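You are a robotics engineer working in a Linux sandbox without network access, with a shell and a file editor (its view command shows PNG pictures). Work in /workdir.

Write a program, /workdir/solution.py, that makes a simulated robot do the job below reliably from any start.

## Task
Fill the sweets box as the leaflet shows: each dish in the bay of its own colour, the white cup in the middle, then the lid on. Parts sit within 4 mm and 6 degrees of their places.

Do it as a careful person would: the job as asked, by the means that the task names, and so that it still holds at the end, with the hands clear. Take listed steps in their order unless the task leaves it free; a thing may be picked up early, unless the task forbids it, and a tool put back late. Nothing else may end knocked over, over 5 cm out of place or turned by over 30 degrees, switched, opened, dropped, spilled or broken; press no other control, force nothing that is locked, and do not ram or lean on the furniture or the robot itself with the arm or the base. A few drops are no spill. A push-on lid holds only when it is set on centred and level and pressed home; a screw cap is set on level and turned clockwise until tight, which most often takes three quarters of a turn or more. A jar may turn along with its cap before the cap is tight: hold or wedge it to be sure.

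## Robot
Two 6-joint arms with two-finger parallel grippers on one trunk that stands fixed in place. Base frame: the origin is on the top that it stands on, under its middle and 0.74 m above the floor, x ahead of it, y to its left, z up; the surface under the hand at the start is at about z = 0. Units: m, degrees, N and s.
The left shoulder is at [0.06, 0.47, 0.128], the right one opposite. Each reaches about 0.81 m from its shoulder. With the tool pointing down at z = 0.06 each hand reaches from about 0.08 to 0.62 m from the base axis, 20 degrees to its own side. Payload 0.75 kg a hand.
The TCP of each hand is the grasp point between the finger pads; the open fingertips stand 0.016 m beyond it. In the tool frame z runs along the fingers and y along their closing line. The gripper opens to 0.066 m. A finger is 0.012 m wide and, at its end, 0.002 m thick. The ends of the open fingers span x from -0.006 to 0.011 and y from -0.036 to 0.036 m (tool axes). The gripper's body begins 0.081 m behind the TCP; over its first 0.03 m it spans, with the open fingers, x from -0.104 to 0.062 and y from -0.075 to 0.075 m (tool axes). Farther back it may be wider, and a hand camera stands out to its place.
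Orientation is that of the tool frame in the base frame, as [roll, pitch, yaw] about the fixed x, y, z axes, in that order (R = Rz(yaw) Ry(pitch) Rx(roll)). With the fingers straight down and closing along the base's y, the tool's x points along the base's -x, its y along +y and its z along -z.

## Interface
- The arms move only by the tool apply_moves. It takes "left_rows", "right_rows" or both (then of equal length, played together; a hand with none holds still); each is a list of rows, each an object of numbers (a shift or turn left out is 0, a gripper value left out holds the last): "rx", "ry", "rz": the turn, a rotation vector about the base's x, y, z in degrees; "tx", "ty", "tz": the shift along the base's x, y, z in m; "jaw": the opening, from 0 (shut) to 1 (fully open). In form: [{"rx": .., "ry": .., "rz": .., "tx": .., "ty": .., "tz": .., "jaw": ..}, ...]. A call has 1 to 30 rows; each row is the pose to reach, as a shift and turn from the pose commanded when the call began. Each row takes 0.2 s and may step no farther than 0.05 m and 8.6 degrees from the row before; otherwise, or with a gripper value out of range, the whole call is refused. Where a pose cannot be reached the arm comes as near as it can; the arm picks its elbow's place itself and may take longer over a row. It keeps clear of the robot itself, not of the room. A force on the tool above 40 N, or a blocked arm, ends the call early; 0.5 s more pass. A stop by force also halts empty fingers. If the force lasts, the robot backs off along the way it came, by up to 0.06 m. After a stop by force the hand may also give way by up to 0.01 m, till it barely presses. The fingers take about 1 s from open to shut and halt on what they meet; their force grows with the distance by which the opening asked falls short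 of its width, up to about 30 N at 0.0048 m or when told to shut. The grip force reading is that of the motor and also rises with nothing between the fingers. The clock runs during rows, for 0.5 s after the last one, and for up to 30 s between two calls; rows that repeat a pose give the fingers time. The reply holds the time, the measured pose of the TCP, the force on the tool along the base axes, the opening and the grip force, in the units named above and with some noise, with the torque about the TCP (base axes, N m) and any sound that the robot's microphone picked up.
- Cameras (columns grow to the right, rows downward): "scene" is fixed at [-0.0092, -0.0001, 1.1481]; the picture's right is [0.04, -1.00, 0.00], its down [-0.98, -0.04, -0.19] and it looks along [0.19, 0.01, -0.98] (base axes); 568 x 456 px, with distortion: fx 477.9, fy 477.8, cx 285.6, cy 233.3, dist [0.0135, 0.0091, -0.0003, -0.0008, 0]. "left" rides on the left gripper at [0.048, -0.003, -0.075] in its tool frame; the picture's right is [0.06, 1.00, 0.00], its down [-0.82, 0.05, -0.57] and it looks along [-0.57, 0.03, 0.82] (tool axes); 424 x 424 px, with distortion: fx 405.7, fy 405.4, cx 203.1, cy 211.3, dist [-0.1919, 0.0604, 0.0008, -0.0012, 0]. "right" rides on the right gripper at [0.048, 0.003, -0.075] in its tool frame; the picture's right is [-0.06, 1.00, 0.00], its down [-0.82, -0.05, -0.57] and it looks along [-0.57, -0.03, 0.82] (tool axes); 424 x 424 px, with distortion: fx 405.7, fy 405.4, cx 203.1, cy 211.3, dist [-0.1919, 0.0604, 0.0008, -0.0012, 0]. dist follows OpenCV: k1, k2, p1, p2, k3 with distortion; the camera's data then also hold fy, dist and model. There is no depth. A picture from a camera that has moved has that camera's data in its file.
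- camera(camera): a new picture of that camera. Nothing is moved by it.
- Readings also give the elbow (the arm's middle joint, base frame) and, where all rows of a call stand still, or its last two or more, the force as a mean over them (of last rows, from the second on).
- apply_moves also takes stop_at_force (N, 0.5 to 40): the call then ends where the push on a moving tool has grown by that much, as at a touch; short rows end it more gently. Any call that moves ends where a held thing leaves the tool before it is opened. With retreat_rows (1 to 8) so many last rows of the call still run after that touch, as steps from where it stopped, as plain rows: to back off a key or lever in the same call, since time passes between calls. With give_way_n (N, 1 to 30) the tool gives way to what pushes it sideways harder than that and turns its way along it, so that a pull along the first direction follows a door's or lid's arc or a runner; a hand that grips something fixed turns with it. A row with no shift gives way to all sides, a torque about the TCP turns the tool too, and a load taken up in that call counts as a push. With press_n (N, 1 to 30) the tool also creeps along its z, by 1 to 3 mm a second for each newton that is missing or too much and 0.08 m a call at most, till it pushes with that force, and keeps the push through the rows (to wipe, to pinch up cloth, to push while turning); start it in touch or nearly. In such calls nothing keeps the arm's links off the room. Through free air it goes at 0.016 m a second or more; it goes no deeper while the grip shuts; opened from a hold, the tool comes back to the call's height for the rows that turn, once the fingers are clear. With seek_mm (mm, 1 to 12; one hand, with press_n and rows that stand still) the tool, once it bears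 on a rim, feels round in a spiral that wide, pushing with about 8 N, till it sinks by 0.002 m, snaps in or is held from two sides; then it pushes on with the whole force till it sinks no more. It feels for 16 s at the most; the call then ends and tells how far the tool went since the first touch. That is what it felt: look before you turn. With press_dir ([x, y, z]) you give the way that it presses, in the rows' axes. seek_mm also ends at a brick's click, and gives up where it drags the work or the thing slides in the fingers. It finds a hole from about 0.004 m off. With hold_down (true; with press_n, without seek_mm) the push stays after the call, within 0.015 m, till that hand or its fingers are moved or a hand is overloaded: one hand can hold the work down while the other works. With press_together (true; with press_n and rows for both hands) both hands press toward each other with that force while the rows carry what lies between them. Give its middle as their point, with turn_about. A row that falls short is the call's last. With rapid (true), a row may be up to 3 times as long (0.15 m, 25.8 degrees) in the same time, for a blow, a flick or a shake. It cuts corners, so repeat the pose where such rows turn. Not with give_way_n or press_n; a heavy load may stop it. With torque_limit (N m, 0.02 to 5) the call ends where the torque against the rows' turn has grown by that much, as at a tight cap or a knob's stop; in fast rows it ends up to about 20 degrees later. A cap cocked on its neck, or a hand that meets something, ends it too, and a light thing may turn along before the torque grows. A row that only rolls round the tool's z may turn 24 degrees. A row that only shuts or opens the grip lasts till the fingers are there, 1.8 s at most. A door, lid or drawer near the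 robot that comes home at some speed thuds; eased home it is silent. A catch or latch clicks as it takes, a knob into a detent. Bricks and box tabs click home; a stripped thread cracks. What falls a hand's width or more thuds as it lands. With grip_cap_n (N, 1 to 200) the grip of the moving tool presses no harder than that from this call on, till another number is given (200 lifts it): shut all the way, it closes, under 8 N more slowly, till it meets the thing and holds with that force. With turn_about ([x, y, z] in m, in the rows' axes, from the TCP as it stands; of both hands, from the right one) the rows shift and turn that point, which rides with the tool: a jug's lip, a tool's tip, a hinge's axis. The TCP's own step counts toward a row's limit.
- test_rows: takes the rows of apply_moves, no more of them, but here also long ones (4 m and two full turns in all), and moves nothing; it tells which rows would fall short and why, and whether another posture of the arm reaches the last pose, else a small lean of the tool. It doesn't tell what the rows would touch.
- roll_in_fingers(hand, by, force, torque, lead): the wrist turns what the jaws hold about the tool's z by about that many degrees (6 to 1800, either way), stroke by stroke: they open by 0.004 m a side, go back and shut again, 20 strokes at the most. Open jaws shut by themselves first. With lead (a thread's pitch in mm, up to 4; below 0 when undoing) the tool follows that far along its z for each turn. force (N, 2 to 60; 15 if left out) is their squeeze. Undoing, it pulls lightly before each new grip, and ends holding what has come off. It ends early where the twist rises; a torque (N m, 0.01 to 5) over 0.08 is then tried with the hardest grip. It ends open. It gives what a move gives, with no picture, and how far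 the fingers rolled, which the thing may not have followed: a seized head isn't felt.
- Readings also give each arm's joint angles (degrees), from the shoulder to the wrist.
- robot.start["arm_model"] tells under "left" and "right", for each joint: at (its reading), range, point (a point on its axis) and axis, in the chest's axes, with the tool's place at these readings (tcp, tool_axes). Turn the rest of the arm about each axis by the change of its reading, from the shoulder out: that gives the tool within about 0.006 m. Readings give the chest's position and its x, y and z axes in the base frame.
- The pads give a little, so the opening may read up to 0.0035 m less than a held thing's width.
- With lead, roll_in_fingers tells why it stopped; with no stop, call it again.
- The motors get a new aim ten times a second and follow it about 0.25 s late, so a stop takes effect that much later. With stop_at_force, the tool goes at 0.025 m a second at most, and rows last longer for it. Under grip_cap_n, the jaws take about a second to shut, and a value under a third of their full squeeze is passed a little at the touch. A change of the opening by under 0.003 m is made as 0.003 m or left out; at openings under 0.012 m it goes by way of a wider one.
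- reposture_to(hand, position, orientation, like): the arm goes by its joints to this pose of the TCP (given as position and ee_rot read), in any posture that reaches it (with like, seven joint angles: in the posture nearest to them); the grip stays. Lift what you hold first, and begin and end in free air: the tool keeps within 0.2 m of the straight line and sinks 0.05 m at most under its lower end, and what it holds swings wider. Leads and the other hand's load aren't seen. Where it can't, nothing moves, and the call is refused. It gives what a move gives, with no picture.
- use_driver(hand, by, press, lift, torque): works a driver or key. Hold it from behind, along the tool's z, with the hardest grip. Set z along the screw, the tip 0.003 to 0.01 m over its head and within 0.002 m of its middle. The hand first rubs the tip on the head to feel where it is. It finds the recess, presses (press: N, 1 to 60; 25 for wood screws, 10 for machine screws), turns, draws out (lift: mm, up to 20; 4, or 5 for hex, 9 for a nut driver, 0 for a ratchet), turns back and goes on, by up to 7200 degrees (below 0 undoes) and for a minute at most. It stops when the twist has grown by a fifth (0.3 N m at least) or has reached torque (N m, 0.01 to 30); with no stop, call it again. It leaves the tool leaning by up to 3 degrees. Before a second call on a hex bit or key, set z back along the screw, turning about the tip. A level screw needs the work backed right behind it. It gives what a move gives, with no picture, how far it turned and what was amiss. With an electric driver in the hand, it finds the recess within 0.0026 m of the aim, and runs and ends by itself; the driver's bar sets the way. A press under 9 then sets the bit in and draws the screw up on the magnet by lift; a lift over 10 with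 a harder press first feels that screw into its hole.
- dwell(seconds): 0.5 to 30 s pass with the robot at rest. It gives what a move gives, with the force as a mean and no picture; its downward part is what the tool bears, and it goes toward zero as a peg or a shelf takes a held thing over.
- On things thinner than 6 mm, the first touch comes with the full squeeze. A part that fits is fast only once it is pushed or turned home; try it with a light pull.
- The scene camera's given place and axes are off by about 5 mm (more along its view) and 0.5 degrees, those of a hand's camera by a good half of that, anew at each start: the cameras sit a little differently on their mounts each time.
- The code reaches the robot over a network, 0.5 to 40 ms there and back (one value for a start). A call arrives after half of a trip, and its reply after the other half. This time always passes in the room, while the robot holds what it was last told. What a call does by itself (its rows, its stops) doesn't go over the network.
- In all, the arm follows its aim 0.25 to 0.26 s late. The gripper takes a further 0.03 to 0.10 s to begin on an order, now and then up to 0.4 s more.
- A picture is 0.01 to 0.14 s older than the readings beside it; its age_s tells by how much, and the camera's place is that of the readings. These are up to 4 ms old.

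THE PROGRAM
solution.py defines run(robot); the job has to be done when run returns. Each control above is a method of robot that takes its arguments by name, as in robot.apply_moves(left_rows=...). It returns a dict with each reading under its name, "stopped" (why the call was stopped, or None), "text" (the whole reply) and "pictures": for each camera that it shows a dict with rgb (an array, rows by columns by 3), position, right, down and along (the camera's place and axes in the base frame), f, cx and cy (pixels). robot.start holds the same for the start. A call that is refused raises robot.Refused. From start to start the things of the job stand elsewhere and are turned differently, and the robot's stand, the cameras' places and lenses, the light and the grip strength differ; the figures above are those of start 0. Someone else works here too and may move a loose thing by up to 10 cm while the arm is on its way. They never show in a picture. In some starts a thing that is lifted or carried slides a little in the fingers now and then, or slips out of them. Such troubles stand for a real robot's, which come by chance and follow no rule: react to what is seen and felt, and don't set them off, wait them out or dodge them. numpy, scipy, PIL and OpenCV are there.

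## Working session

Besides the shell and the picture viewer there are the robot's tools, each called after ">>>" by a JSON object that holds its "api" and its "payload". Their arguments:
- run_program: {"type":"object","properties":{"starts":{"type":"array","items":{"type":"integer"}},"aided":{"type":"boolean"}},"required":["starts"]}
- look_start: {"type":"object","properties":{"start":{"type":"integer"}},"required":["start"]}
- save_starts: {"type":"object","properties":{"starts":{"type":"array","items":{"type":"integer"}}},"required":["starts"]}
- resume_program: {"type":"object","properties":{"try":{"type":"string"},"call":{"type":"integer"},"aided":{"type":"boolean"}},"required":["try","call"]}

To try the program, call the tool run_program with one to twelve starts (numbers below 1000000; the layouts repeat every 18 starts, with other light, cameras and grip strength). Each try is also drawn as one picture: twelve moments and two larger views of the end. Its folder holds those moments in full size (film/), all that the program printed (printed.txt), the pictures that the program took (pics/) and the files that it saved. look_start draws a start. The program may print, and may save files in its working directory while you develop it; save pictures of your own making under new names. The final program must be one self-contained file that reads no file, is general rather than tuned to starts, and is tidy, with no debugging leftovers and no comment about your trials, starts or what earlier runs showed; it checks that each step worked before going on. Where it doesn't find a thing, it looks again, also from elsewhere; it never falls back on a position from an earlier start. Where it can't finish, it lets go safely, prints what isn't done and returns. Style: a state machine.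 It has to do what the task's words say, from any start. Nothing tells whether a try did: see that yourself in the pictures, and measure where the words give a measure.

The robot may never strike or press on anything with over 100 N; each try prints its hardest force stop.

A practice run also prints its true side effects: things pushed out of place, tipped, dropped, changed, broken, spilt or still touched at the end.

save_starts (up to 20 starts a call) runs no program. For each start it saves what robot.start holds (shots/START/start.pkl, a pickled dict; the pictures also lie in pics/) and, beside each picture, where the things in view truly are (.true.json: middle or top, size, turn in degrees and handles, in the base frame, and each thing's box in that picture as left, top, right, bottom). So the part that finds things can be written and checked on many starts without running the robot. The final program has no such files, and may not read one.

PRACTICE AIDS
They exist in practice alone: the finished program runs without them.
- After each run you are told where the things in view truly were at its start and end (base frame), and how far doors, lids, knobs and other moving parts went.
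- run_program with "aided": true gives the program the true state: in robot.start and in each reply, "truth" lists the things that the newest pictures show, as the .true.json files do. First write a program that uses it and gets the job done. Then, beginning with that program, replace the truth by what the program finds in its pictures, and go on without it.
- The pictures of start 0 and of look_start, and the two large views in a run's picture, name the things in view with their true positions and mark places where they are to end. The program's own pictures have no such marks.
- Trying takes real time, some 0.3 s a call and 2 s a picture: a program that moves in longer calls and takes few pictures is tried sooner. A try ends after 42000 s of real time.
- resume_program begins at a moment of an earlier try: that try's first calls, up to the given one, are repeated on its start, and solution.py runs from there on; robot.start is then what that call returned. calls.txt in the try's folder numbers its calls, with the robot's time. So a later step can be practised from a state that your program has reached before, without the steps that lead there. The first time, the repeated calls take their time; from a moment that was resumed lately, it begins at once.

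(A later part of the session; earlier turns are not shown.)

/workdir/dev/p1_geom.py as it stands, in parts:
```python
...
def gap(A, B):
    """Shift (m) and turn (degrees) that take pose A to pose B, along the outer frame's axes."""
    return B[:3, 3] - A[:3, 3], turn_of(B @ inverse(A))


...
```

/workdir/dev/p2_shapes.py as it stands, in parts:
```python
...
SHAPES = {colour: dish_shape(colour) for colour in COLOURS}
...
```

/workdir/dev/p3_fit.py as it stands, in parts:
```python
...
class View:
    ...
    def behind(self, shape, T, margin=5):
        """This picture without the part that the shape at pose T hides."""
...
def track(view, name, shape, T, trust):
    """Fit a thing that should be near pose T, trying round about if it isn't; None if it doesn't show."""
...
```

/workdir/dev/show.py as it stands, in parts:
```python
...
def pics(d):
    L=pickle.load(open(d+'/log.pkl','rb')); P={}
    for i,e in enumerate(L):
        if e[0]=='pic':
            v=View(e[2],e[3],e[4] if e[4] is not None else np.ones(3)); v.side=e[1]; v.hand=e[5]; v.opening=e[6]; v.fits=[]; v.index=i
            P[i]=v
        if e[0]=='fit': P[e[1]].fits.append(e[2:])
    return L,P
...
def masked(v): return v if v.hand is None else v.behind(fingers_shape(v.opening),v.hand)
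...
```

```bash
cd /workdir; cat dev/p1_geom.py dev/p2_shapes.py; cat dev/drop.py dev/build.py
```

```text
import copy
import itertools

import cv2
import numpy as np
from scipy.spatial import ConvexHull
from scipy.spatial.transform import Rotation

cv2.setNumThreads(1)
UP = np.array([0.0, 0.0, 1.0])


# ---------------------------------------------------------------- poses (4 x 4 matrices)

def pose(position=(0, 0, 0), turn=(0, 0, 0)):
    """Pose from a position and a rotation vector in degrees."""
    T = np.eye(4)
    T[:3, :3] = Rotation.from_rotvec(np.array(turn, float), degrees=True).as_matrix()
    T[:3, 3] = position
    return T


def framed(axes, position):
    """Pose from its x, y and z axes and a position."""
    return pose(position, Rotation.from_matrix(np.transpose(axes)).as_rotvec(degrees=True))


def yawed(yaw, position=(0, 0, 0)):
    return pose(position, (0, 0, yaw))


def inverse(T):
    V = np.eye(4)
    V[:3, :3] = T[:3, :3].T
    V[:3, 3] = -T[:3, :3].T @ T[:3, 3]
    return V


def carry(T, points):
    return np.asarray(points) @ T[:3, :3].T + T[:3, 3]


def turn_of(T):
    return Rotation.from_matrix(T[:3, :3]).as_rotvec(degrees=True)


def yaw_of(T):
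    return bearing(T[:3, 0])


def bearing(v):
    return np.degrees(np.arctan2(v[1], v[0]))


def tilt_of(T):  #DEV
    return np.degrees(np.arccos(np.clip(abs(T[2, 2]), 0, 1)))  #DEV


def shifted(T, shift):
    V = T.copy()
    V[:3, 3] += shift
    return V


def gap(A, B):
    """Shift (m) and turn (degrees) that take pose A to pose B, along the outer frame's axes."""
    return B[:3, 3] - A[:3, 3], turn_of(B @ inverse(A))


def nearest(poses, T):
    """Of several poses, the one that is turned most like T."""
    return min(poses, key=lambda V: norm(gap(V, T)[1]))


def wrap(angle, period=360.0):
    return (angle + period / 2) % period - period / 2


def norm(v):
    return np.linalg.norm(v, axis=-1)
from p1_geom import *  #DEV

# ---------------------------------------------------------------- shapes of the things

COLOURS = ("red", "blue", "green", "purple", "yellow", "pink")    # the leaflet's order, round the box
PARTS = COLOURS + ("white", "lid")
FLOOR, WALL_TOP, BAY_RADIUS = 0.0059, 0.020, 0.0562
DISH_WIDTH, DISH_HEIGHT, CUP_HEIGHT, LID_HEIGHT = 0.051, 0.030, 0.043, 0.0538
KNOB_RADIUS, KNOB_HEIGHT = 0.013, 0.0252
FULL_OPENING = 0.066
FINGERTIP = np.array([0.0026, 0.0, 0.016])    # the middle between the fingers' ends, in the tool frame
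TAN30 = np.tan(np.radians(30))


def hexagon(apothem):
    angles = np.radians(np.arange(6) * 60 - 30)
    return apothem / np.cos(np.radians(30)) * np.c_[np.cos(angles), np.sin(angles)]


def wedge(inner, outer, margin):
    """A sixth of a hexagonal ring along +x, its slanted sides drawn in by the margin."""
    a, b = (r * TAN30 - margin / np.cos(np.radians(30)) for r in (inner, outer))
    return np.array([[inner, -a], [outer, -b], [outer, b], [inner, a]])


def at(outline, z):
    return np.c_[outline, np.full(len(outline), z)]


def loop(points):
    return [(a, b) for a, b in zip(points, np.roll(points, -1, axis=0))]


def dots(outline, spacing=0.002):
    return np.vstack([np.linspace(a, b, int(norm(b - a) / spacing) + 1, endpoint=False) for a, b in loop(outline)])


def patch(outline):
    middle = outline.mean(0)
    return np.vstack([dots(middle + (outline - middle) * size, 0.004) for size in (1.0, 0.7, 0.4)])


class Shape:
    """Convex solids with named faces, edges to fit to a picture, and coloured marks to search for."""

    def __init__(self, corners, period=360, facets=8):
        self.corners, self.period, self.facets = np.vstack(corners), period, facets
        self.hull = ConvexHull(self.corners).equations
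        self.planes = np.zeros((0, facets, 4))
        self.faces = np.zeros((0, facets), object)
        self.edges = np.zeros((0, 2, 3))
        self.marks = []

    def solid(self, points, top, side=None):
        hull = ConvexHull(np.vstack(points)).equations
        hull = hull[np.unique(np.round(hull, 5) + 0.0, axis=0, return_index=True)[1]]
        assert len(hull) <= self.facets, (top, len(hull))  #DEV
        hull = hull[np.arange(self.facets) % len(hull)]
        names = np.array([top if plane[2] > 0.99 else side or top for plane in hull], object)
        self.planes = np.concatenate([self.planes, hull[None]])
        self.faces = np.concatenate([self.faces, names[None]])

    def lines(self, edges):
        self.edges = np.concatenate([self.edges, np.array(edges)])

    def mark(self, colour, z, points):
        self.marks.append((colour, at(points, z)))

    def among(self, other, T):
        """This shape, partly hidden by another one at pose T."""
        both = copy.copy(self)
        both.planes = np.concatenate([self.planes, other.planes @ inverse(T)])
        both.faces = np.concatenate([self.faces, other.faces])
        return both

    def plus(self, other, T):
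        """This shape together with another one at pose T."""
        both = self.among(other, T)
        both.edges = np.concatenate([self.edges, carry(T, other.edges)])
        both.marks = self.marks + [(colour, carry(T, points)) for colour, points in other.marks]
        return both

    def cast(self, origin, rays):
        """For each ray: how far along it the first face lies, and that face's name."""
        normals = self.planes[..., :3].astype(np.float32)
        slope = np.einsum("sfk,nk->sfn", normals, rays.astype(np.float32))
        height = (normals @ origin + self.planes[..., 3]).astype(np.float32)
        with np.errstate(divide="ignore", invalid="ignore"):
            reach = -height[..., None] / slope
        entry = np.where(slope < 0, reach, -np.inf)
        first, last = entry.max(1), np.where(slope >= 0, reach, np.inf).min(1)
        first[(first > last) | (first <= 0)] = np.inf
        solid, index = first.argmin(0), np.arange(len(rays))
        names = self.faces[solid, entry[solid, :, index].argmax(1)]
        depth = first[solid, index]
        names[np.isinf(depth)] = "around"
        return depth, names


def vessel(name, outer, inner, height, period):
    """An open dish with its rim at z = 0, filled with sweets."""
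    shape = Shape([at(outer, 0), at(outer, -height)], period)
    foot = 0.0014 - height
    for side, lining in zip(loop(outer), loop(inner)):
        corners = np.array(side + lining)
        shape.solid([at(corners, 0), at(corners, foot)], name + " rim", name + " wall")
    shape.solid([at(inner, -0.005), at(inner, foot)], "sweets")
    shape.lines(loop(at(outer, 0)) + loop(at(inner, 0)) + loop(at(outer, foot)))
    shape.lines(list(zip(at(outer, 0), at(outer, foot))))
    shape.mark(name, 0, dots((outer + inner) / 2))
    shape.mark(name + " sweets", -0.003, patch(inner * 0.75))
    return shape


def dish_shape(name):
    """A trapezoid with its long side toward +x."""
    near, far = BAY_RADIUS - DISH_WIDTH / 2, BAY_RADIUS + DISH_WIDTH / 2
    outer, inner = (wedge(near + rim, far - rim, 0.0026 + rim) - (BAY_RADIUS, 0) for rim in (0, 0.0033))
    return vessel(name, outer, inner, DISH_HEIGHT, 360)


def box_shape(filled=()):
    """The box on the table, its red bay toward +x. The pads of filled bays are not searched for."""
    base, ring, wall = hexagon(0.0945), hexagon(0.0282), hexagon(0.08475)
    shape = Shape([at(base, 0), at(wall, WALL_TOP)])
    shape.solid([at(base, 0), at(base, FLOOR)], "lacquer")
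    shape.lines(loop(at(base, 0)) + loop(at(base, FLOOR)))

    def pad(name, outline, T):
        face = carry(T, at(outline, FLOOR + 0.0002))
        shape.solid([face, at(face[:, :2], 0.001)], name + " pad")
        shape.lines(loop(face))
        if name not in filled:
            shape.mark(name, FLOOR, patch(face[:, :2]))

    def ridge(name, a, b, half, shoulder, top, T):
        across = np.array([[0, -1], [1, 0]]) @ (b - a) / norm(b - a) * half
        foot = np.array([a - across, b - across, b + across, a + across])
        crest = at(np.array([a, b]), top)
        shape.solid([carry(T, p) for p in (at(foot, FLOOR), at(foot, shoulder), crest)], name)
        shape.lines(carry(T, [crest, at(foot[:2], shoulder), at(foot[2:], shoulder)]))

    pad("white", hexagon(0.0232), np.eye(4))
    for k, colour in enumerate(COLOURS):
        T = yawed(60 * k)
        pad(colour, wedge(0.0326, 0.080, 0.00443), T)
        ridge("divider", ring[0], ring[1], 0.0021, 0.0136, 0.017, T)
        ridge("divider", ring[0], wall[0], 0.0021, 0.0136, 0.017, T)
        ridge("lacquer", wall[0], wall[1], 0.00145, 0.0183, WALL_TOP, T)
    return shape


def lid_shape():
    """The clear lid with the top of its plate at z = 0: only its band and knob are solid to the eye."""
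    outer, inner = hexagon(0.0912), hexagon(0.0865)
    angles = np.radians(np.arange(24) * 15)
    circle = np.c_[np.cos(angles), np.sin(angles)]
    foot, shoulder, face = at(KNOB_RADIUS * circle, 0.0086), at(KNOB_RADIUS * circle, 0.022), at(0.01 * circle, KNOB_HEIGHT)
    shape = Shape([at(outer, 0), at(outer, -LID_HEIGHT), at(hexagon(KNOB_RADIUS), KNOB_HEIGHT)], 60, 26)
    for side, lining in zip(loop(outer), loop(inner)):
        corners = np.array(side + lining)
        shape.solid([at(corners, 0), at(corners, -0.0005)], "gold band")
    shape.lines(loop(at(outer, 0)) + loop(at(inner, 0)) + loop(at(outer, -0.0005)))
    for lower, upper in ((foot, shoulder), (shoulder, face)):
        shape.solid([lower, upper], "gold knob")
        shape.lines(loop(lower) + list(zip(lower, upper)))
    shape.lines(loop(face))
    shape.mark("gold", 0, dots((outer + inner) / 2))
    shape.mark("gold", 0.8 * KNOB_HEIGHT, patch(0.008 * circle))
    shape.mark("clear", 0, dots(hexagon(0.079)))
    return shape


def leaflet_shape():
    """The leaflet's stand; the origin is in the middle of its front foot, x points to its back."""
    half = 0.21
    shape = Shape([[(x, y, z) for y in (-half, half) for x, z in ((0, 0), (0.193, 0), (0.0965, 0.265))]])
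    across = np.linspace(-half, half, 60)
    shape.mark("paper", 0.008, np.c_[np.full(60, 0.003), across])
    shape.mark("ground", 0, np.c_[np.full(60, -0.012), across])
    for side in (-1, 1):
        shape.mark("paper", 0.008, np.array([[0.003, side * (half - k * 0.004)] for k in range(1, 6)]))
        shape.mark("ground", 0.008, np.array([[0.003, side * (half + k * 0.004)] for k in range(1, 6)]))
    return shape


def finger(opening, side):
    """The corners of a finger's end and of its root, in the tool frame."""
    def corners(x0, x1, y0, y1, z):
        return np.array([[x, side * (opening / 2 + y), z] for x, y in ((x0, y0), (x1, y0), (x1, y1), (x0, y1))])
    return corners(-0.0023, 0.0076, 0, 0.002, FINGERTIP[2]), corners(-0.0281, 0.0215, 0.0071, 0.0336, -0.055)


def fingers_shape(opening):
    pair = [finger(opening, side) for side in (1, -1)]
    shape = Shape(pair[0] + pair[1])
    for tip, root in pair:
        shape.solid([tip, root], "dark finger")
        shape.lines([tip[:2], (tip[0], root[0]), (tip[2], root[2])])
    return shape


SHAPES = {colour: dish_shape(colour) for colour in COLOURS}
SHAPES.update(white=vessel("white", hexagon(DISH_WIDTH / 2), hexagon(0.022), CUP_HEIGHT, 60),
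              lid=lid_shape(), box=box_shape(), leaflet=leaflet_shape())
HEIGHTS = {name: -shape.corners[:, 2].min() for name, shape in SHAPES.items()}
SEATS = {colour: yawed(60 * k) @ pose((BAY_RADIUS, 0, FLOOR + DISH_HEIGHT)) for k, colour in enumerate(COLOURS)}
SEATS.update(white=pose((0, 0, FLOOR + CUP_HEIGHT)), lid=pose((0, 0, FLOOR + LID_HEIGHT)))


# ---- practice harness: let go of each part once in mid-carry
import os
_rng = np.random.default_rng(int(os.getcwd().split("start")[-1].split("_")[0]) + 1000)
_dropped, _deliver, _send, _recover = [], Job.deliver, Hand.send, Job.recover
Hand.drop = False


def deliver(self):
    if _dropped.count(self.name) < 1 + (self.name == 'lid') and self.plan.seat is not None and (self.name == 'lid' or _rng.random() < 0.35):
        _dropped.append(self.name)
        self.plan.hand.drop = self.name
    try:
        return _deliver(self)
    finally:
        self.plan.hand.drop = False


def send(self, steps, **jaw):
    if self.drop and norm(np.array(steps)[-1, :2]) > 0.03:
        k = int(len(steps) * _rng.uniform(0.5, 1.0) if self.drop == 'lid' else len(steps) * _rng.uniform(0.7, 1.0))
        self.drop = False
        rows = self.rows(steps[:k + 2])
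        for row in rows[self.side + "_rows"][k:]:
            row["jaw"] = min((self.opening + 0.01) / FULL_OPENING, 1)
        self.robot.apply_moves(**rows)
        self.reading = self.robot.dwell(seconds=1)
        for t in self.robot.camera(camera="scene").get("truth", []):
            if t.get("tilt", 0) > 18:
                note("TILTED", t["name"], t["tilt"], t["centre"])
        note("DROP", k, len(steps))
        raise Stopped("practice drop")
    _send(self, steps, **jaw)


Job.deliver, Hand.send = deliver, send
MOST_STOPS = 25
import sys,re
final='final' in sys.argv
out=[]
for p in ('p1_geom','p2_shapes','p3_fit','p4_hand','p5_plan','p6_job'):
    lines=open(f'/workdir/dev/{p}.py').read().split('\n')
    lines=[l for l in lines if not re.match(r'from p\d_\w+ import',l) and not (final and l.rstrip().endswith('#DEV'))]
    out.append('\n'.join(lines).strip('\n'))
s='\n\n\n'.join(out)+'\n'
s=re.sub(r'\n{4,}','\n\n\n',s)
if 'drop' in sys.argv: s+=open('/workdir/dev/drop.py').read()
open('/workdir/solution.py','w').write(s); compile(s,'solution.py','exec'); print(len(s.split('\n')),'lines')
```

```bash
cd /workdir; cat dev/p3_fit.py
```

```text
from p2_shapes import *  #DEV

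# ---------------------------------------------------------------- pictures and fitting shapes to them

# Hue (middle, half width; degrees), saturation (from, to) and brightness (from, to) after white balance.
PALETTE = {
    "red": (2, 14, 0.25, 2, 0.42, 2), "red sweets": (0, 360, -1, 0.22, 0.40, 2),
    "blue": (224, 13, 0.18, 2, 0.35, 2), "blue sweets": (43, 10, 0.28, 0.60, 0.40, 2),
    "green": (125, 35, 0.22, 2, 0.25, 2), "green sweets": (26, 9, 0.55, 2, 0.30, 2),
    "purple": (268, 28, 0.14, 2, 0.28, 2), "purple sweets": (46, 14, 0.17, 0.52, 0.35, 2),
    "yellow": (57, 13, 0.38, 2, 0.50, 2), "yellow sweets": (17, 13, 0.30, 2, 0.10, 0.60),
    "pink": (322, 30, 0.09, 0.50, 0.45, 2), "pink sweets": (90, 45, 0.04, 0.26, 0.40, 2),
    "white": (0, 360, -1, 0.16, 0.62, 2), "white sweets": (0, 12, 0.48, 2, 0.18, 2),
    "gold": (51, 16, 0.42, 2, 0.42, 2), "gold in glare": (58, 8, 0.28, 2, 0.92, 2),
    "clear": (0, 360, -1, 0.40, 0.20, 2), "dark": (0, 360, -1, 2, -1, 0.27), "table": (202, 11, 0.22, 2, 0.30, 2),
    "paper": (0, 360, -1, 0.17, 0.30, 2), "ground": (0, 360, 0.22, 2, 0.25, 2),
}
TABLE_TINT = np.array([0.72, 1.0, 1.17])


def white_balance(rgb):
    """Channel gains that give the blue table top its usual tint; None if too little of it shows."""
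    hue, saturation, value = cv2.split(cv2.cvtColor(np.float32(rgb) / 255, cv2.COLOR_RGB2HSV))
    table = (abs(hue - 200) < 13) & (saturation > 0.2) & (value > 0.4)
    if table.sum() < 8000:
        return None
    tint = np.median(rgb[table], axis=0)
    return TABLE_TINT * tint[1] / tint


def camera_pose(picture):
    return framed([picture["right"], picture["down"], picture["along"]], picture["position"])


class View:
    """A picture with its camera at pose T."""

    def __init__(self, picture, T, gains):
        raw = np.float32(picture["rgb"][..., :3])
        self.rgb = raw * (1 + np.float32(np.subtract(gains, 1)) * (1 - (raw / 255) ** 6))    # burnt-out white stays white
        self.hsv = cv2.split(cv2.cvtColor(cv2.GaussianBlur(self.rgb, (0, 0), 0.6) / 255, cv2.COLOR_RGB2HSV))
        self.burnt = np.float32(cv2.blur(raw.min(-1), (7, 7)) > 235)
        self.maps = {}
        self.focal = np.array([picture["f"], picture.get("fy", picture["f"])])
        self.centre = np.array([picture["cx"], picture["cy"]])
        self.dist = np.array(picture.get("dist", np.zeros(5)), float)
        self.T = T
        self.blocked = np.zeros(self.rgb.shape[:2], np.float32)

    def project(self, points):
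        local = carry(inverse(self.T), points)
        depth = np.maximum(local[..., 2], 1e-4)
        x, y = np.clip(local[..., 0] / depth, -2, 2), np.clip(local[..., 1] / depth, -2, 2)
        k1, k2, p1, p2, k3 = self.dist
        r = x * x + y * y
        radial = 1 + r * (k1 + r * (k2 + r * k3))
        bent = np.stack([x * radial + 2 * p1 * x * y + p2 * (r + 2 * x * x),
                         y * radial + 2 * p2 * x * y + p1 * (r + 2 * y * y)], -1)
        return bent * self.focal + self.centre

    def rays(self, pixels):
        flat = ((np.asarray(pixels, float) - self.centre) / self.focal).reshape(-1, 1, 2)
        flat = cv2.undistortPoints(flat, np.eye(3), self.dist).reshape(-1, 2)
        return np.c_[flat, np.ones(len(flat))] @ self.T[:3, :3].T

    def like(self, colour):
        """For each pixel, from 0 to 1, how well it matches a colour of the palette."""
        if colour not in self.maps:
            middle, half, *limits = PALETTE[colour]
            hue, saturation, value = self.hsv
            margins = ((half - abs(wrap(hue - middle))) / 6, (saturation - limits[0]) / 0.1,
                       (limits[1] - saturation) / 0.1, (value - limits[2]) / 0.12, (limits[3] - value) / 0.12)
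            match = np.float32(np.prod([np.clip(m + 0.5, 0, 1) for m in margins], axis=0))
            self.maps[colour] = np.maximum(match, self.like("gold in glare")) if colour == "gold" else match
        return self.maps[colour]

    def behind(self, shape, T, margin=5):
        """This picture without the part that the shape at pose T hides."""
        rows, columns = self.blocked.shape
        grid = np.stack(np.meshgrid(np.arange(1.5, columns, 4), np.arange(1.5, rows, 4)), -1)
        depth = shape.cast(carry(inverse(T), self.T[:3, 3]), self.rays(grid) @ T[:3, :3])[0]
        hidden = cv2.resize(np.float32(np.isfinite(depth).reshape(grid.shape[:2])), None, fx=4, fy=4)
        rest = copy.copy(self)
        rest.blocked = np.maximum(self.blocked, cv2.dilate(hidden[:rows, :columns], np.ones((2 * margin + 1,) * 2)))
        return rest

    def free(self, pixels, margin=2):
        """Which pixels lie in the picture and are not hidden."""
        size = np.array(self.rgb.shape[1::-1])
        inside = np.all((pixels >= margin) & (pixels <= size - 1 - margin), axis=-1)
        return inside & (sample(self.blocked, pixels) < 0.5)


def sample(image, pixels):
    grid = np.asarray(pixels, np.float32)
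    flat = grid.reshape(-1, 2)
    rows = -(-max(len(flat), 1) // 1024)
    padded = np.zeros((rows * 1024, 2), np.float32)
    padded[:len(flat)] = flat
    values = cv2.remap(image, padded.reshape(rows, 1024, 2), None, cv2.INTER_LINEAR, borderMode=cv2.BORDER_REPLICATE)
    return values.reshape(rows * 1024, -1)[:len(flat)].reshape(grid.shape[:-1] + image.shape[2:])


def colour_gap(a, b):
    """How unlike two colours are; shade counts for less than hue. About 1 is a plain difference."""
    d = np.log(a + 20) - np.log(b + 20)
    shade = d.mean(-1)
    return np.sqrt((shade / 0.3) ** 2 + (norm(d - shade[..., None]) / 0.16) ** 2)


PLAIN = ("pad", "rim", "band", "knob", "finger")    # kinds of face whose name begins with their colour


def telling(face, other):
    """How well a face's colour marks its border with another face; 0 if it doesn't."""
    kind = face.split()[-1]
    if face == other:
        return 0
    if kind in PLAIN:
        return 3
    if kind == "wall":
        return 2 if other != "sweets" else 0
    return 1 if (face, other) == ("lacquer", "around") else 0


def outline(view, shape, T, spacing=5.0):
    """Points on the shape's edges that show, each with its normal in the picture and the face behind that."""
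    ends = view.project(carry(T, shape.edges))
    counts = np.clip(norm(ends[:, 1] - ends[:, 0]) / spacing, 1, 80).astype(int)
    edge = np.repeat(np.arange(len(counts)), counts)
    along = np.concatenate([(np.arange(n) + 0.5) / n for n in counts])[:, None]
    run = shape.edges[edge, 1] - shape.edges[edge, 0]
    points = shape.edges[edge, 0] + along * run
    pixels = view.project(carry(T, points))
    tangent = view.project(carry(T, points + 0.01 * run)) - pixels
    keep = view.free(pixels, 4) & (norm(tangent) > 1e-4)
    points, pixels, tangent, edge = points[keep], pixels[keep], tangent[keep], edge[keep]
    normals = np.c_[-tangent[:, 1], tangent[:, 0]] / norm(tangent)[:, None]
    if not len(points):
        return points, normals, np.zeros(0, object), edge
    eye = carry(inverse(T), view.T[:3, 3])
    shown = shape.cast(eye, points - eye)[0] > 1 - 0.0004 / norm(points - eye)
    points, pixels, normals, edge = points[shown], pixels[shown], normals[shown], edge[shown]
    if not len(points):
        return points, normals, np.zeros(0, object), edge
    back, front = (shape.cast(eye, view.rays(pixels + side * normals) @ T[:3, :3])[1] for side in (-0.3, 0.3))
    rank = np.array([[telling(a, b), telling(b, a)] for a, b in zip(back, front)])
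    flip, keep = rank[:, 1] > rank[:, 0], rank.max(1) > 0
    normals[flip] *= -1
    return points[keep], normals[keep], np.where(flip, front, back)[keep], edge[keep]


def weighted_median(values, weights):
    order = np.argsort(values, axis=0)
    middle = (np.cumsum(weights[order], axis=0) < weights.sum() / 2).sum(0)
    return np.take_along_axis(values, order, 0)[middle, np.arange(values.shape[1])]


def borders(view, pixels, normals, faces, edge, reach):
    """Along each point's normal: the offsets tried, how much each is like the border of its face, and its exact place."""
    steps = np.arange(-reach - 2, reach + 2.01, 0.5)
    tangents = np.c_[-normals[:, 1], normals[:, 0]]
    line = pixels[:, None] + steps[:, None] * normals[:, None]
    profile = sum(sample(view.rgb, line + s * tangents[:, None]) for s in (-1.3, 0, 1.3)) / 3
    own, coloured = np.zeros((len(pixels), 3)), np.zeros(line.shape[:2])
    nearness = np.exp(-0.5 * ((steps + 1.5) / (reach / 3)) ** 2)
    groups = np.array([f if f.split()[-1] in ("pad", "rim") else f"{f} {e}" for f, e in zip(faces, edge)])
    for group in set(groups):
        members = groups == group
        colour, *_, kind = faces[members][0].split() * 2
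        if kind in PLAIN:
            coloured[members] = sample(view.like(colour), line[members])
            weights = (coloured[members] + 0.02) * nearness
            own[members] = weighted_median(profile[members].reshape(-1, 3), weights.ravel())
        else:
            own[members] = np.median(profile[members, int(2 * reach) + 1], axis=0)
    contrast = norm(profile[:, 2:] - profile[:, :-2])
    middle, before, after = contrast[:, 3:-3], contrast[:, 2:-4], contrast[:, 4:-2]
    offsets = steps[4:-4]
    inside, outside = np.s_[:, 1:-7], np.s_[:, 7:-1]
    rim = np.array([f.endswith("rim") for f in faces])[:, None]
    gilded = np.array([f.startswith("gold") for f in faces])[:, None]
    # Glare takes a rim's colour toward white; it is then known by being brighter than the wall below it.
    to_white = 255 - own[:, None]
    glare = rim * np.clip(((profile - own[:, None]) * to_white).sum(-1) / ((to_white ** 2).sum(-1) + 1), 0, 1)
    foreign = colour_gap(profile, own[:, None] + glare[..., None] * to_white)
    brightness = np.log(profile.max(-1) + 20)
    yellowness = np.log((profile[..., :2].mean(-1) + 20) / (profile[..., 2] + 20))
    darkening = rim * (brightness[inside] - brightness[outside])
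    ending = np.maximum(np.sqrt(1 - np.exp(-2 * foreign[outside] ** 2)) * np.where(darkening < 0, 0.5, 1),
                        np.clip(darkening / 0.15, 0, 1))
    border = np.where(gilded, np.clip((yellowness[inside] - yellowness[outside]) / 0.25, 0, 1),
                      np.exp(-0.5 * foreign[inside] ** 2) * (1 - 0.2 * glare[inside]) * ending)
    if reach <= 3:
        # This near to the model's edge, any plain border will do where the colours fail.
        border = np.maximum(border, 0.3 * np.clip(colour_gap(profile[:, 1:-7], profile[:, 7:-1]), 0, 1))
    border = border * (1 - coloured[outside] * np.clip(-darkening / 0.1, 0, 1))
    peaks = (middle >= before) & (middle > after) & (middle > 6) & view.free(line[:, 4:-4])
    exact = offsets + 0.25 * (before - after) / np.minimum(before - 2 * middle + after, -1e-6)
    return offsets, np.sqrt(np.minimum(middle, 40) / 40) * border * peaks, exact


def find_edges(view, pixels, normals, faces, edge, reach):
    """For each point, how far along its normal the border of its face lies (NaN where none shows)."""
    offsets, scores, exact = borders(view, pixels, normals, faces, edge, reach)
    scores = scores * np.exp(-0.5 * (offsets / reach) ** 2)
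    best = np.arange(len(scores)), scores.argmax(1)
    return np.where(scores[best] > 0.12, exact[best], np.nan)


def likely_shifts(view, shape, T, keep=6, span=0.0135):
    """The shifts of pose T that bring most of the shape's edges near to borders in the picture."""
    points, normals, faces, edge = outline(view, shape, T)
    if len(points) < 12:
        return []
    points = carry(T, points)
    pixels = view.project(points)
    slopes = np.array([((view.project(points + step) - pixels) * normals).sum(1) for step in np.eye(3) / 1000]) * 1000
    scale = np.median(norm(slopes.T))
    reach = int(min(1.3 * span * scale, 70))
    offsets, scores, _ = borders(view, pixels, normals, faces, edge, reach)
    blur = np.hanning(2 * int(0.0028 * scale) + 5)[None]
    scores = np.minimum(cv2.filter2D(np.float32(scores), -1, blur), 1)
    shifts = np.array(list(itertools.product(np.linspace(-span, span, 21), repeat=3)))
    totals = sum(score.take(np.rint(2 * (shifts @ slope - offsets[0])).astype(int), mode="clip")
                 for score, slope in zip(scores, slopes.T)) * (1 - 0.1 * norm(shifts) / span)
    found = []
    for _ in range(keep):
        found.append(shifts[totals.argmax()])
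        totals[norm(shifts - found[-1]) < 0.0035] = 0
    return found


class Fit:
    """A fitted pose, with how many of the shape's edge points show in the picture and how many of them fit."""

    def __init__(self, T, count=0, shown=0):
        self.T, self.count, self.share = T, count, count / max(shown, 1)
        self.merit = count - 2 * (shown - count) if count >= 40 else -np.inf


def fit(view, shape, T, reaches, trust):
    """Pull the shape's edges onto those in the picture; `trust` is how far off (m, degrees) T may be."""
    first = T
    prior = 6 * np.diag(np.concatenate([np.broadcast_to(t, 3) for t in trust]) ** -2.0)    # points of an edge err alike
    nudges = np.diag([1e-4] * 3 + [0.05] * 3)
    for reach in reaches:
        points, normals, faces, edge = outline(view, shape, T)
        if len(points) < 12:
            return Fit(T)
        pixels = view.project(carry(T, points))
        offsets = find_edges(view, pixels, normals, faces, edge, reach)
        found = np.isfinite(offsets)
        if found.sum() < 12:
            return Fit(T)
        points, normals = points[found], normals[found]
        goal = (pixels[found] * normals).sum(1) + offsets[found]

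        def miss(V):
            return (view.project(carry(V, points)) * normals).sum(1) - goal

        slopes = np.array([(miss(T @ pose(n[:3], n[3:])) - miss(T)) / n.sum() for n in nudges]).T
        for width in np.geomspace(max(reach / 2, 1.2), max(0.8, reach / 6), 4):
            error = miss(T)
            weights = 1 / (1 + (error / width) ** 2) ** 2
            drift = inverse(first) @ T
            pull = slopes.T @ (weights * error) + prior @ np.r_[drift[:3, 3], turn_of(drift)]
            step = -np.linalg.solve(slopes.T @ (slopes * weights[:, None]) + prior, pull)
            T = T @ pose(step[:3], step[3:])
    tolerance = np.maximum(1, 0.00035 * view.focal[0] / norm(carry(T, points) - view.T[:3, 3]))
    shown = len(found) - 0.8 * sample(view.burnt, pixels[~found]).sum()    # no edge shows in a glare
    return Fit(T, int((abs(miss(T)) < tolerance).sum()), shown)


def search(view, shape, around, reach, yaws, cell=0.0025, keep=1):
    """Where the shape's coloured marks match best, level at the height of `around`: [(score, pose)]."""
    extent = max(norm(points[:, :2]).max() for _, points in shape.marks) + 2 * cell
    half = int(np.ceil(extent / cell))
    xs, ys = (around[k] + np.arange(-n - half, n + half + 1) * cell
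              for k, n in enumerate(np.ceil(np.broadcast_to(reach, 2) / cell)))
    plane = np.stack(np.meshgrid(xs, ys, indexing="ij"), -1)
    layers = []
    for colour, points in shape.marks:
        pixels = view.project(np.dstack([plane, np.full(plane.shape[:2], around[2] + points[:, 2].mean())]))
        layer = np.where(view.free(pixels), sample(view.like(colour), pixels), 0.15)
        layers.append(cv2.GaussianBlur(np.float32(layer), (0, 0), 0.0015 / cell))
    best, best_yaw = 0, 0
    for yaw in yaws:
        score = 0
        for layer, (_, points) in zip(layers, shape.marks):
            kernel = np.zeros((2 * half + 1,) * 2, np.float32)
            np.add.at(kernel, tuple(np.rint(carry(yawed(yaw), points)[:, :2].T / cell).astype(int) + half), 1 / len(points))
            score = score + np.log(np.maximum(cv2.matchTemplate(layer, kernel, cv2.TM_CCORR), 0.02))
        score = np.exp(score / len(layers))
        best_yaw, best = np.where(score > best, yaw, best_yaw), np.maximum(score, best)
    found = []
    for _ in range(keep):
        i, j = np.unravel_index(best.argmax(), best.shape)
        found.append((float(best[i, j]), yawed(best_yaw[i, j], (xs[i + half], ys[j + half], around[2]))))
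        cv2.circle(best, (int(j), int(i)), int(0.035 / cell), 0, -1)
    return found


def colour_match(view, shape, T):
    """How well the shape's marks show their colours at pose T, from 0 to 1."""
    scores = []
    for colour, points in shape.marks:
        pixels = view.project(carry(T, points))
        pixels = pixels[view.free(pixels)]
        if len(pixels):
            scores.append(max(sample(view.like(colour), pixels).mean(), 0.02))
    return float(np.exp(np.mean(np.log(scores)))) if scores else 0.0


def recognised(view, name, shape, T):
    """Whether enough of the thing at pose T is in view, and shows the named thing's colours rather than another's."""
    marks = np.vstack([points for _, points in shape.marks])
    if view.free(view.project(carry(T, marks))).mean() < (0.25 if name == "box" else 0.6):
        return False
    own = colour_match(view, shape, T)
    rivals = COLOURS if name in COLOURS else ()
    return own > 0.22 and all(colour_match(view, SHAPES[rival], T) <= own for rival in rivals)


def least_share(name, result):
    """The share of a thing's edges that has to fit; less for a full box, whose dishes have some play."""
    return {"lid": 0.72, "box": 0.72 - min(result.count, 600) / 5000}.get(name, 0.8)


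def locate(view, name, shape, around, reach):
    """Search for a thing about a point and fit its shape, also from leaning starts; None if it doesn't show."""
    best = Fit(None)
    for score, T in search(view, shape, around, reach, np.arange(0, shape.period, 4 + shape.period / 60), keep=2):
        angles = {"box": (), "lid": (6, 14)}.get(name, (13, 28))[:2 if score > 0.4 else 1]
        leans = [(0, 0, 0)] + [carry(yawed(yaw), (angle, 0, 0)) for angle in angles for yaw in range(0, 360, 60)]
        for lean in leans if score > 0.22 else ():
            rough = fit(view, shape, T @ pose(turn=lean), (14, 8), (0.04, (2.5, 2.5, 25.0)))
            result = fit(view, shape, rough.T, (8, 5, 3, 2), (0.04, 15.0))
            if result.merit > best.merit and result.share > least_share(name, result) and recognised(view, name, shape, result.T):
                best = result
            if best.share > 0.95:
                return best
    return best if best.count else None


def track(view, name, shape, T, trust):
    """Fit a thing that should be near pose T, trying round about if it isn't; None if it doesn't show."""
    best = fit(view, shape, T, (4, 3, 2), trust)
    bar = best.merit + 0.05 * best.count
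    for shift in likely_shifts(view, shape, T) if best.share < 0.92 else ():
        result = fit(view, shape, shifted(T, shift), (10, 6, 4, 3, 2), trust)
        if result.merit > bar:
            best, bar = result, result.merit
        if best.share > 0.95:
            break
    if best.share < 0.85:
        other = locate(view, name, shape, T[:3, 3], 0.04)
        if other and other.merit > bar + 0.1 * best.count:
            other.T = nearest([other.T @ yawed(yaw) for yaw in range(0, 360, shape.period)], T)
            return other
    return best if best.count >= 40 and best.share > least_share(name, best) - 0.08 else None
```

```bash
cd /workdir; awk '$1>=395 && $1<=470' runs/023_start11/notes.txt | cut -c1-170; cat dev/show.py; cat dev/summ.py
```

```text
396 off 0.02 [-0.2, -1.7, -2.4] [-0.2, 0.0, -0.1]
400 track red 0.94133335 353 moved [-0.8, -0.3, -0.2] [0.4, 0.6, 0.4]
402 off 0 [-1.5, 1.0, 1.4] [0.3, 0.2, 0.2]
403 STATE grip red right 236.00
405 grip 50.20 32.70
409 track red 0.9658385 311 moved [1.1, 0.9, -0.1] [0.1, -0.1, -0.1]
411 STATE deliver red right 239.40
419 track red 0.9628483 311 moved [-0.2, -0.2, 0.4] [-0.6, -0.5, -0.2]
421 track box LOST
423 STATE find_box red right 243.20
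424 lead box 0 1.00 0 [359.7, -61.5, -4.4]
432 spot box 0.9723757 352 [361.1, -64.9, -0.7] -5.93 0.32
434 STATE deliver red left 257.60
442 track red 0.90993786 293 moved [-0.0, -0.1, 0.1] [-0.2, -0.1, -0.0]
444 track box LOST
446 STATE find_box red right 271.90
447 lead box 0 1.00 0 [361.1, -64.9, -0.7]
455 spot box 0.96899223 375 [361.3, -64.9, -0.6] -5.94 0.35
457 STATE deliver red left 287.00
465 track red 0.90849674 278 moved [0.2, 0.8, -7.1] [-3.3, 0.9, 0.3]
467 track box LOST
469 STATE find_box red right 301.40
470 lead box 0 1.00 0 [361.3, -64.9, -0.6]
import sys,pickle
from viz import *
from p6_job import *
def pics(d):
    L=pickle.load(open(d+'/log.pkl','rb')); P={}
    for i,e in enumerate(L):
        if e[0]=='pic':
            v=View(e[2],e[3],e[4] if e[4] is not None else np.ones(3)); v.side=e[1]; v.hand=e[5]; v.opening=e[6]; v.fits=[]; v.index=i
            P[i]=v
        if e[0]=='fit': P[e[1]].fits.append(e[2:])
    return L,P
def shape_of(name,seated):
    r=Room(); r.seated=seated; return r.box() if name=='box' else SHAPES[name]
def masked(v): return v if v.hand is None else v.behind(fingers_shape(v.opening),v.hand)
def render(v,scale=1.2,plain=False):
    w=masked(v); im=draw(v,[],scale)
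    for name,T,seated in ([] if plain else v.fits):
        s=shape_of(name,seated); a=draw(w,[(s,T)],scale); b=draw(w,[],scale); m=(a!=b).any(-1); im[m]=a[m]
        if name!='box': w=w.behind(s,T,3)
    return label(im,f"{v.index} {v.side} "+','.join(f[0] for f in v.fits))
if __name__=='__main__':
    L,P=pics('/workdir/runs/'+sys.argv[1]); a=sys.argv[2]
    ids=[i for i in P if int(a.split('-')[0])<=i<=int(a.split('-')[1])] if '-' in a else [max(k for k in P if k<=int(x)) for x in a.split(',')]
    sc=float(sys.argv[3]) if len(sys.argv)>3 else 1.0
    sheet([render(P[i],sc,'plain' in sys.argv) for i in ids],'/tmp/a.png',min(len(ids),max(1,int(1750/(424*sc)))))
import sys,glob,pickle,re,numpy as np
def notes(d): return [l.split(' ',1) for l in open(d+'/notes.txt').read().split('\n')]
for d in sorted(glob.glob('/workdir/runs/'+sys.argv[1]+'_*'),key=lambda d:int(d.split('start')[1])):
    if not glob.glob(d+'/notes.txt'): print(d,'NO NOTES'); continue
    N=notes(d); out=[]; seats=[]; low=[]
    for i,t in N:
        w=t.split()
        if w[0]=='STATE' and w[1] in('find','recover','find_box','put_aside'): out.append(f"{i}:{w[1]}:{w[2]}")
        if w[0]=='STOP': out.append(f"{i}:STOP[{t[5:60]}]")
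        if w[0]=='track' and w[2]=='LOST': out.append(f"{i}:LOST:{w[1]}")
        elif w[0]=='track' and float(w[2])<0.8: out.append(f"{i}:weak:{w[1]}:{w[2]}")
        if w[0]=='leaflet' and float(w[1])<0.8: out.append('leaflet '+w[1])
        if w[0]=='mount' and float(w[2])<0.9: out.append('mount '+w[2])
        if w[0]=='plan' and 'seat' not in t: out.append(f"{i}:relay:{w[1]}")
        if w[0]=='SEAT': seats.append([float(x) for x in re.findall(r'-?[\d.]+',t)])
    S=np.array(seats) if seats else np.zeros((1,6))
    print(d.split('/')[-1],open(d+'/printed.txt').read().strip().split('\n')[-1],'| seat xy %.1f z %.1f..%.1f (%.1f) tilt %.1f yaw %.1f |'%(np.hypot(S[:,0],S[:,1]).max(),S[:,2].min(),S[:,2].max(),np.median(S[:,2]),np.hypot(S[:,3],S[:,4]).max(),abs(S[:,5]).max()),' '.join(out)[:1500])
```

```bash
cd /workdir/dev; python show.py 023_start11 409,419,421,432 1.0; python summ.py 023 | cut -c1-900
```

```text
023_start8 tries [1, 1, 1, 1, 1, 4, 1, 3] t 718.2 | seat xy 67.0 z -0.3..30.7 (0.2) tilt 13.1 yaw 6.7 | 149:STOP[practice drop] 150:recover:red 153:find:red 233:STOP[practice drop] 234:recover:blue 239:find:blue 707:LOST:pink 709:find:pink 719:relay:pink 805:find:pink 863:STOP[practice drop] 864:recover:pink 871:find:pink 887:LOST:pink 941:LOST:pink 1363:STOP[practice drop] 1364:recover:lid 1367:find:lid 1373:LOST:lid 1375:LOST:lid 1382:LOST:lid 1384:LOST:lid 1393:LOST:lid 1395:LOST:lid 1440:STOP[practice drop] 1441:recover:lid 1444:find:lid 1448:weak:box:0.7489451 1450:LOST:lid 1452:LOST:lid 1457:weak:box:0.75984746 1459:LOST:lid 1461:LOST:lid 1468:weak:box:0.7897862 1470:LOST:lid 1472:LOST:lid 1482:LOST:lid 1495:LOST:lid 1562:weak:box:0.72813797 1570:weak:box:0.7340674 1578:weak:box:0.7421683 1586:weak:box:0.7357567 1594:weak:box:0.74605954
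023_start9 tries [2, 2, 1, 1, 1, 3, 2, 1] t 663.6 | seat xy 78.0 z -9.2..30.8 (0.4) tilt 10.9 yaw 23.1 | 143:STOP[practice drop] 144:recover:red 149:find:red 381:STOP[practice drop] 382:recover:blue 387:find:blue 393:LOST:blue 403:LOST:blue 405:LOST:blue 412:LOST:blue 414:LOST:blue 970:relay:pink 1036:find:pink 1255:STOP[practice drop] 1256:recover:white 1261:find:white 1267:LOST:white 1269:LOST:white 1276:weak:white:0.74 1278:LOST:white 1288:LOST:white 1290:LOST:white 1300:LOST:white 1343:LOST:pink 1345:LOST:pink 1357:LOST:pink 1359:LOST:pink 1362:LOST:pink 1364:find:pink 1372:LOST:pink 1374:LOST:pink 1394:LOST:white 1611:STOP[practice drop] 1612:recover:lid 1615:find:lid
023_start10 tries [2, 2, 1, 1, 1, 1, 1, 3] t 796.2 | seat xy 18.1 z -0.3..16.4 (0.5) tilt 11.1 yaw 2.2 | 270:STOP[practice drop] 271:recover:red 276:find:red 284:LOST:red 286:LOST:red 429:relay:blue 503:find:blue 1426:STOP[practice drop] 1427:recover:lid 1430:find:lid 1476:STOP[practice drop] 1477:recover:lid 1480:find:lid 1521:LOST:lid 1578:weak:box:0.743427 1586:weak:box:0.7819706 1594:weak:box:0.7916667 1602:weak:box:0.79948145 1610:weak:box:0.74882627
023_start11 tries [9, 0, 0, 0, 0, 0, 0, 0] t 388.1 | seat xy 47.2 z 11.0..11.8 (11.3) tilt 1.3 yaw 23.6 | 97:relay:red 175:find:red 245:STOP[practice drop] 246:recover:red 251:find:red 267:LOST:red 294:LOST:red 327:STOP[stopped in row 2 (right hand): the held thing left the ] 328:recover:red 333:find:red 421:LOST:box 423:find_box:red 444:LOST:box 446:find_box:red 467:LOST:box 469:find_box:red 490:LOST:box 492:find_box:red 513:LOST:box 515:find_box:red 516:recover:red 518:put_aside:red 558:find:red
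023_start12 tries [4, 1, 2, 1, 2, 2, 1, 3] t 865.1 | seat xy 66.6 z -1.3..20.0 (0.2) tilt 16.7 yaw 2.3 | 101:relay:red 137:STOP[stopped in row 10 (left hand): the held thing left the ] 138:recover:red 141:find:red 149:relay:red 243:find:red 301:STOP[practice drop] 302:recover:red 307:find:red 505:STOP[practice drop] 506:recover:blue 509:find:blue 575:STOP[stopped in row 7 (left hand): the held thing left the t] 576:recover:green 581:find:green 883:relay:yellow 961:find:yellow 1019:STOP[practice drop] 1020:recover:yellow 1025:find:yellow 1037:relay:pink 1113:find:pink 1494:STOP[practice drop] 1495:recover:lid 1498:find:lid 1504:LOST:lid 1506:LOST:lid 1513:LOST:lid 1515:LOST:lid 1524:LOST:lid 1526:LOST:lid 1577:STOP[practice drop] 1578:recover:lid 1581:find:lid 1587:LOST:lid 1589:LOST:lid 1596:LOST:lid 1598:LOST:lid 1607:LOST:lid 1609:LOST:lid 1619:LOST:lid 1632:LOST:lid
023_start13 tries [1, 1, 1, 1, 1, 0, 0, 0] t 808.2 | seat xy 4.1 z -4.0..0.2 (0.1) tilt 0.8 yaw 0.4 | 281:STOP[practice drop] 282:recover:blue 289:find:blue 682:STOP[practice drop] 683:recover:yellow 688:find:yellow 694:LOST:yellow 696:LOST:yellow 701:weak:box:0.75265557 703:weak:yellow:0.75722545 705:weak:yellow:0.75722545 713:weak:box:0.76293105 715:LOST:yellow 717:LOST:yellow
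023_start14 tries [1, 2, 1, 2, 2, 2, 2, 2] t 705.9 | seat xy 51.1 z -0.6..17.6 (0.2) tilt 13.3 yaw 3.0 | 258:STOP[stopped in row 12 (left hand): the held thing left the ] 259:recover:blue 266:find:blue 543:relay:purple 619:find:purple 802:STOP[practice drop] 803:recover:yellow 810:find:yellow 1021:relay:pink 1094:find:pink 1312:STOP[stopped in row 6 (right hand): the held thing left the ] 1313:recover:white 1318:find:white 1477:weak:box:0.7755418 1580:STOP[practice drop] 1581:recover:lid 1584:find:lid 1590:LOST:lid 1600:LOST:lid 1610:LOST:lid 1623:LOST:lid 1656:STOP[practice drop] 1657:recover:lid 1660:find:lid
023_start15 tries [2, 1, 1, 3, 1, 0, 0, 0] t 831.9 | seat xy 1.0 z -0.6..0.6 (0.1) tilt 0.5 yaw 0.7 | 116:LOST:red 118:find:red 390:weak:green:0.7894737 472:relay:purple 544:find:purple 600:STOP[practice drop] 601:recover:purple 606:find:purple 826:STOP[practice drop] 827:recover:yellow 832:find:yellow 838:LOST:yellow 840:LOST:yellow 847:LOST:yellow 849:LOST:yellow 856:LOST:yellow 858:LOST:yellow
```

View /tmp/a.png

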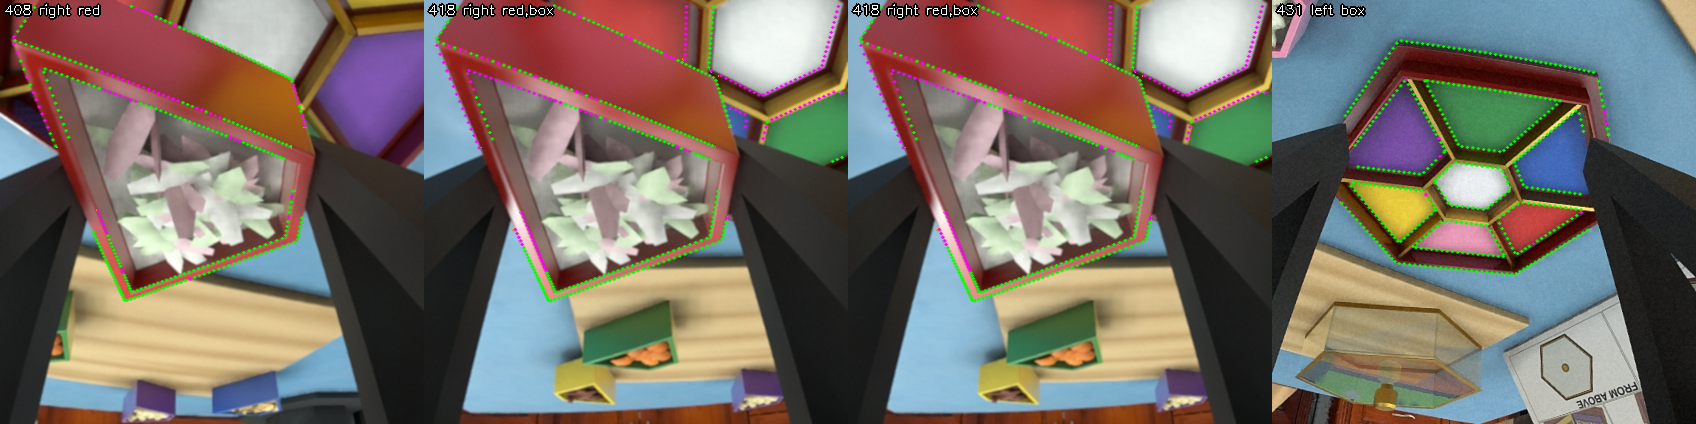

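```bash
cd /workdir/dev; cat > t52.py <<'E'
from show import *
L,P=pics('/workdir/runs/023_start11')
v=P[418]; w=masked(v)
held=[f for f in v.fits if f[0]=='red'][0][1]; box=[f for f in v.fits if f[0]=='box'][0][1]
pick=[f for f in P[399].fits if f[0]=='red'][0][1] if 399 in P else None
print(list(P)[-30:], pick)
w=w.behind(SHAPES['red'],held,3)
for nm,x in (('plain',w),('stale',w.behind(SHAPES['red'],pick,2))):
    r=track(x,'box',SHAPES['box'],box,(0.003,(0.5,0.5,1.2)))
    print(nm, r and (r.share,r.count,gap(box,r.T)))
E
python t52.py; awk '$1>=245 && $1<=300' ../runs/022_start2/notes.txt | cut -c1-150
```

```text
[223, 229, 238, 254, 264, 276, 291, 299, 305, 311, 320, 336, 346, 358, 373, 381, 387, 393, 399, 408, 418, 431, 441, 454, 464, 477, 487, 500, 510, 564] [[ 0.94725757 -0.32004463 -0.01656906  0.37367819]
 [ 0.31969755  0.94729601 -0.02058507 -0.05200131]
 [ 0.02228394  0.01420228  0.9996508   0.04349014]
 [ 0.          0.          0.          1.        ]]
plain (np.float32(0.96590906), 85, (array([-1.34866753e-03, -7.08137025e-05,  4.27415593e-04]), array([-0.03889172, -0.01092131,  0.06185021])))
stale None
247 track red 0.97651005 291 moved [-0.0, 0.1, 0.1] [0.1, -0.0, 0.1]
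249 track box 0.9375 45 moved [0.6, 0.4, -0.5] [-0.0, 0.0, -0.1]
251 off 38.00 [-1.1, 2.2, -5.5] [0.1, 0.4, 0.2]
255 track red 0.9832215 293 moved [-0.0, 0.0, 0.0] [0.0, -0.0, 0.0]
257 track box LOST
259 STATE find_box red left 166.30
260 lead box 0 1.00 0 [348.4, -66.1, 4.2]
270 spot box 0.9703316 556 [357.3, -67.4, 0.1] -2.83 0.37
272 STATE deliver red right 182.40
280 track red 0.9189189 272 moved [0.1, -2.5, -6.2] [-0.9, 0.1, -0.3]
282 track box 0.9677419 60 moved [-8.1, 1.5, 5.8] [-0.0, -0.0, -0.0]
284 STATE lower red left 197.30
288 track red 0.9290541 275 moved [0.0, -0.1, -0.1] [-0.1, 0.1, -0.1]
290 track box 0.9818182 54 moved [-0.6, 0.2, 0.1] [-0.0, 0.0, -0.1]
292 off 38.00 [-2.4, 2.7, -10.2] [1.2, 0.4, -0.2]
296 track red 0.9324324 276 moved [-0.0, 0.1, 0.1] [0.1, 0.1, 0.0]
298 track box 0.9777778 44 moved [0.4, 0.1, -0.7] [0.0, 0.0, -0.1]
300 off 38.00 [-0.2, -0.6, -3.9] [0.1, 0.5, 0.2]
```

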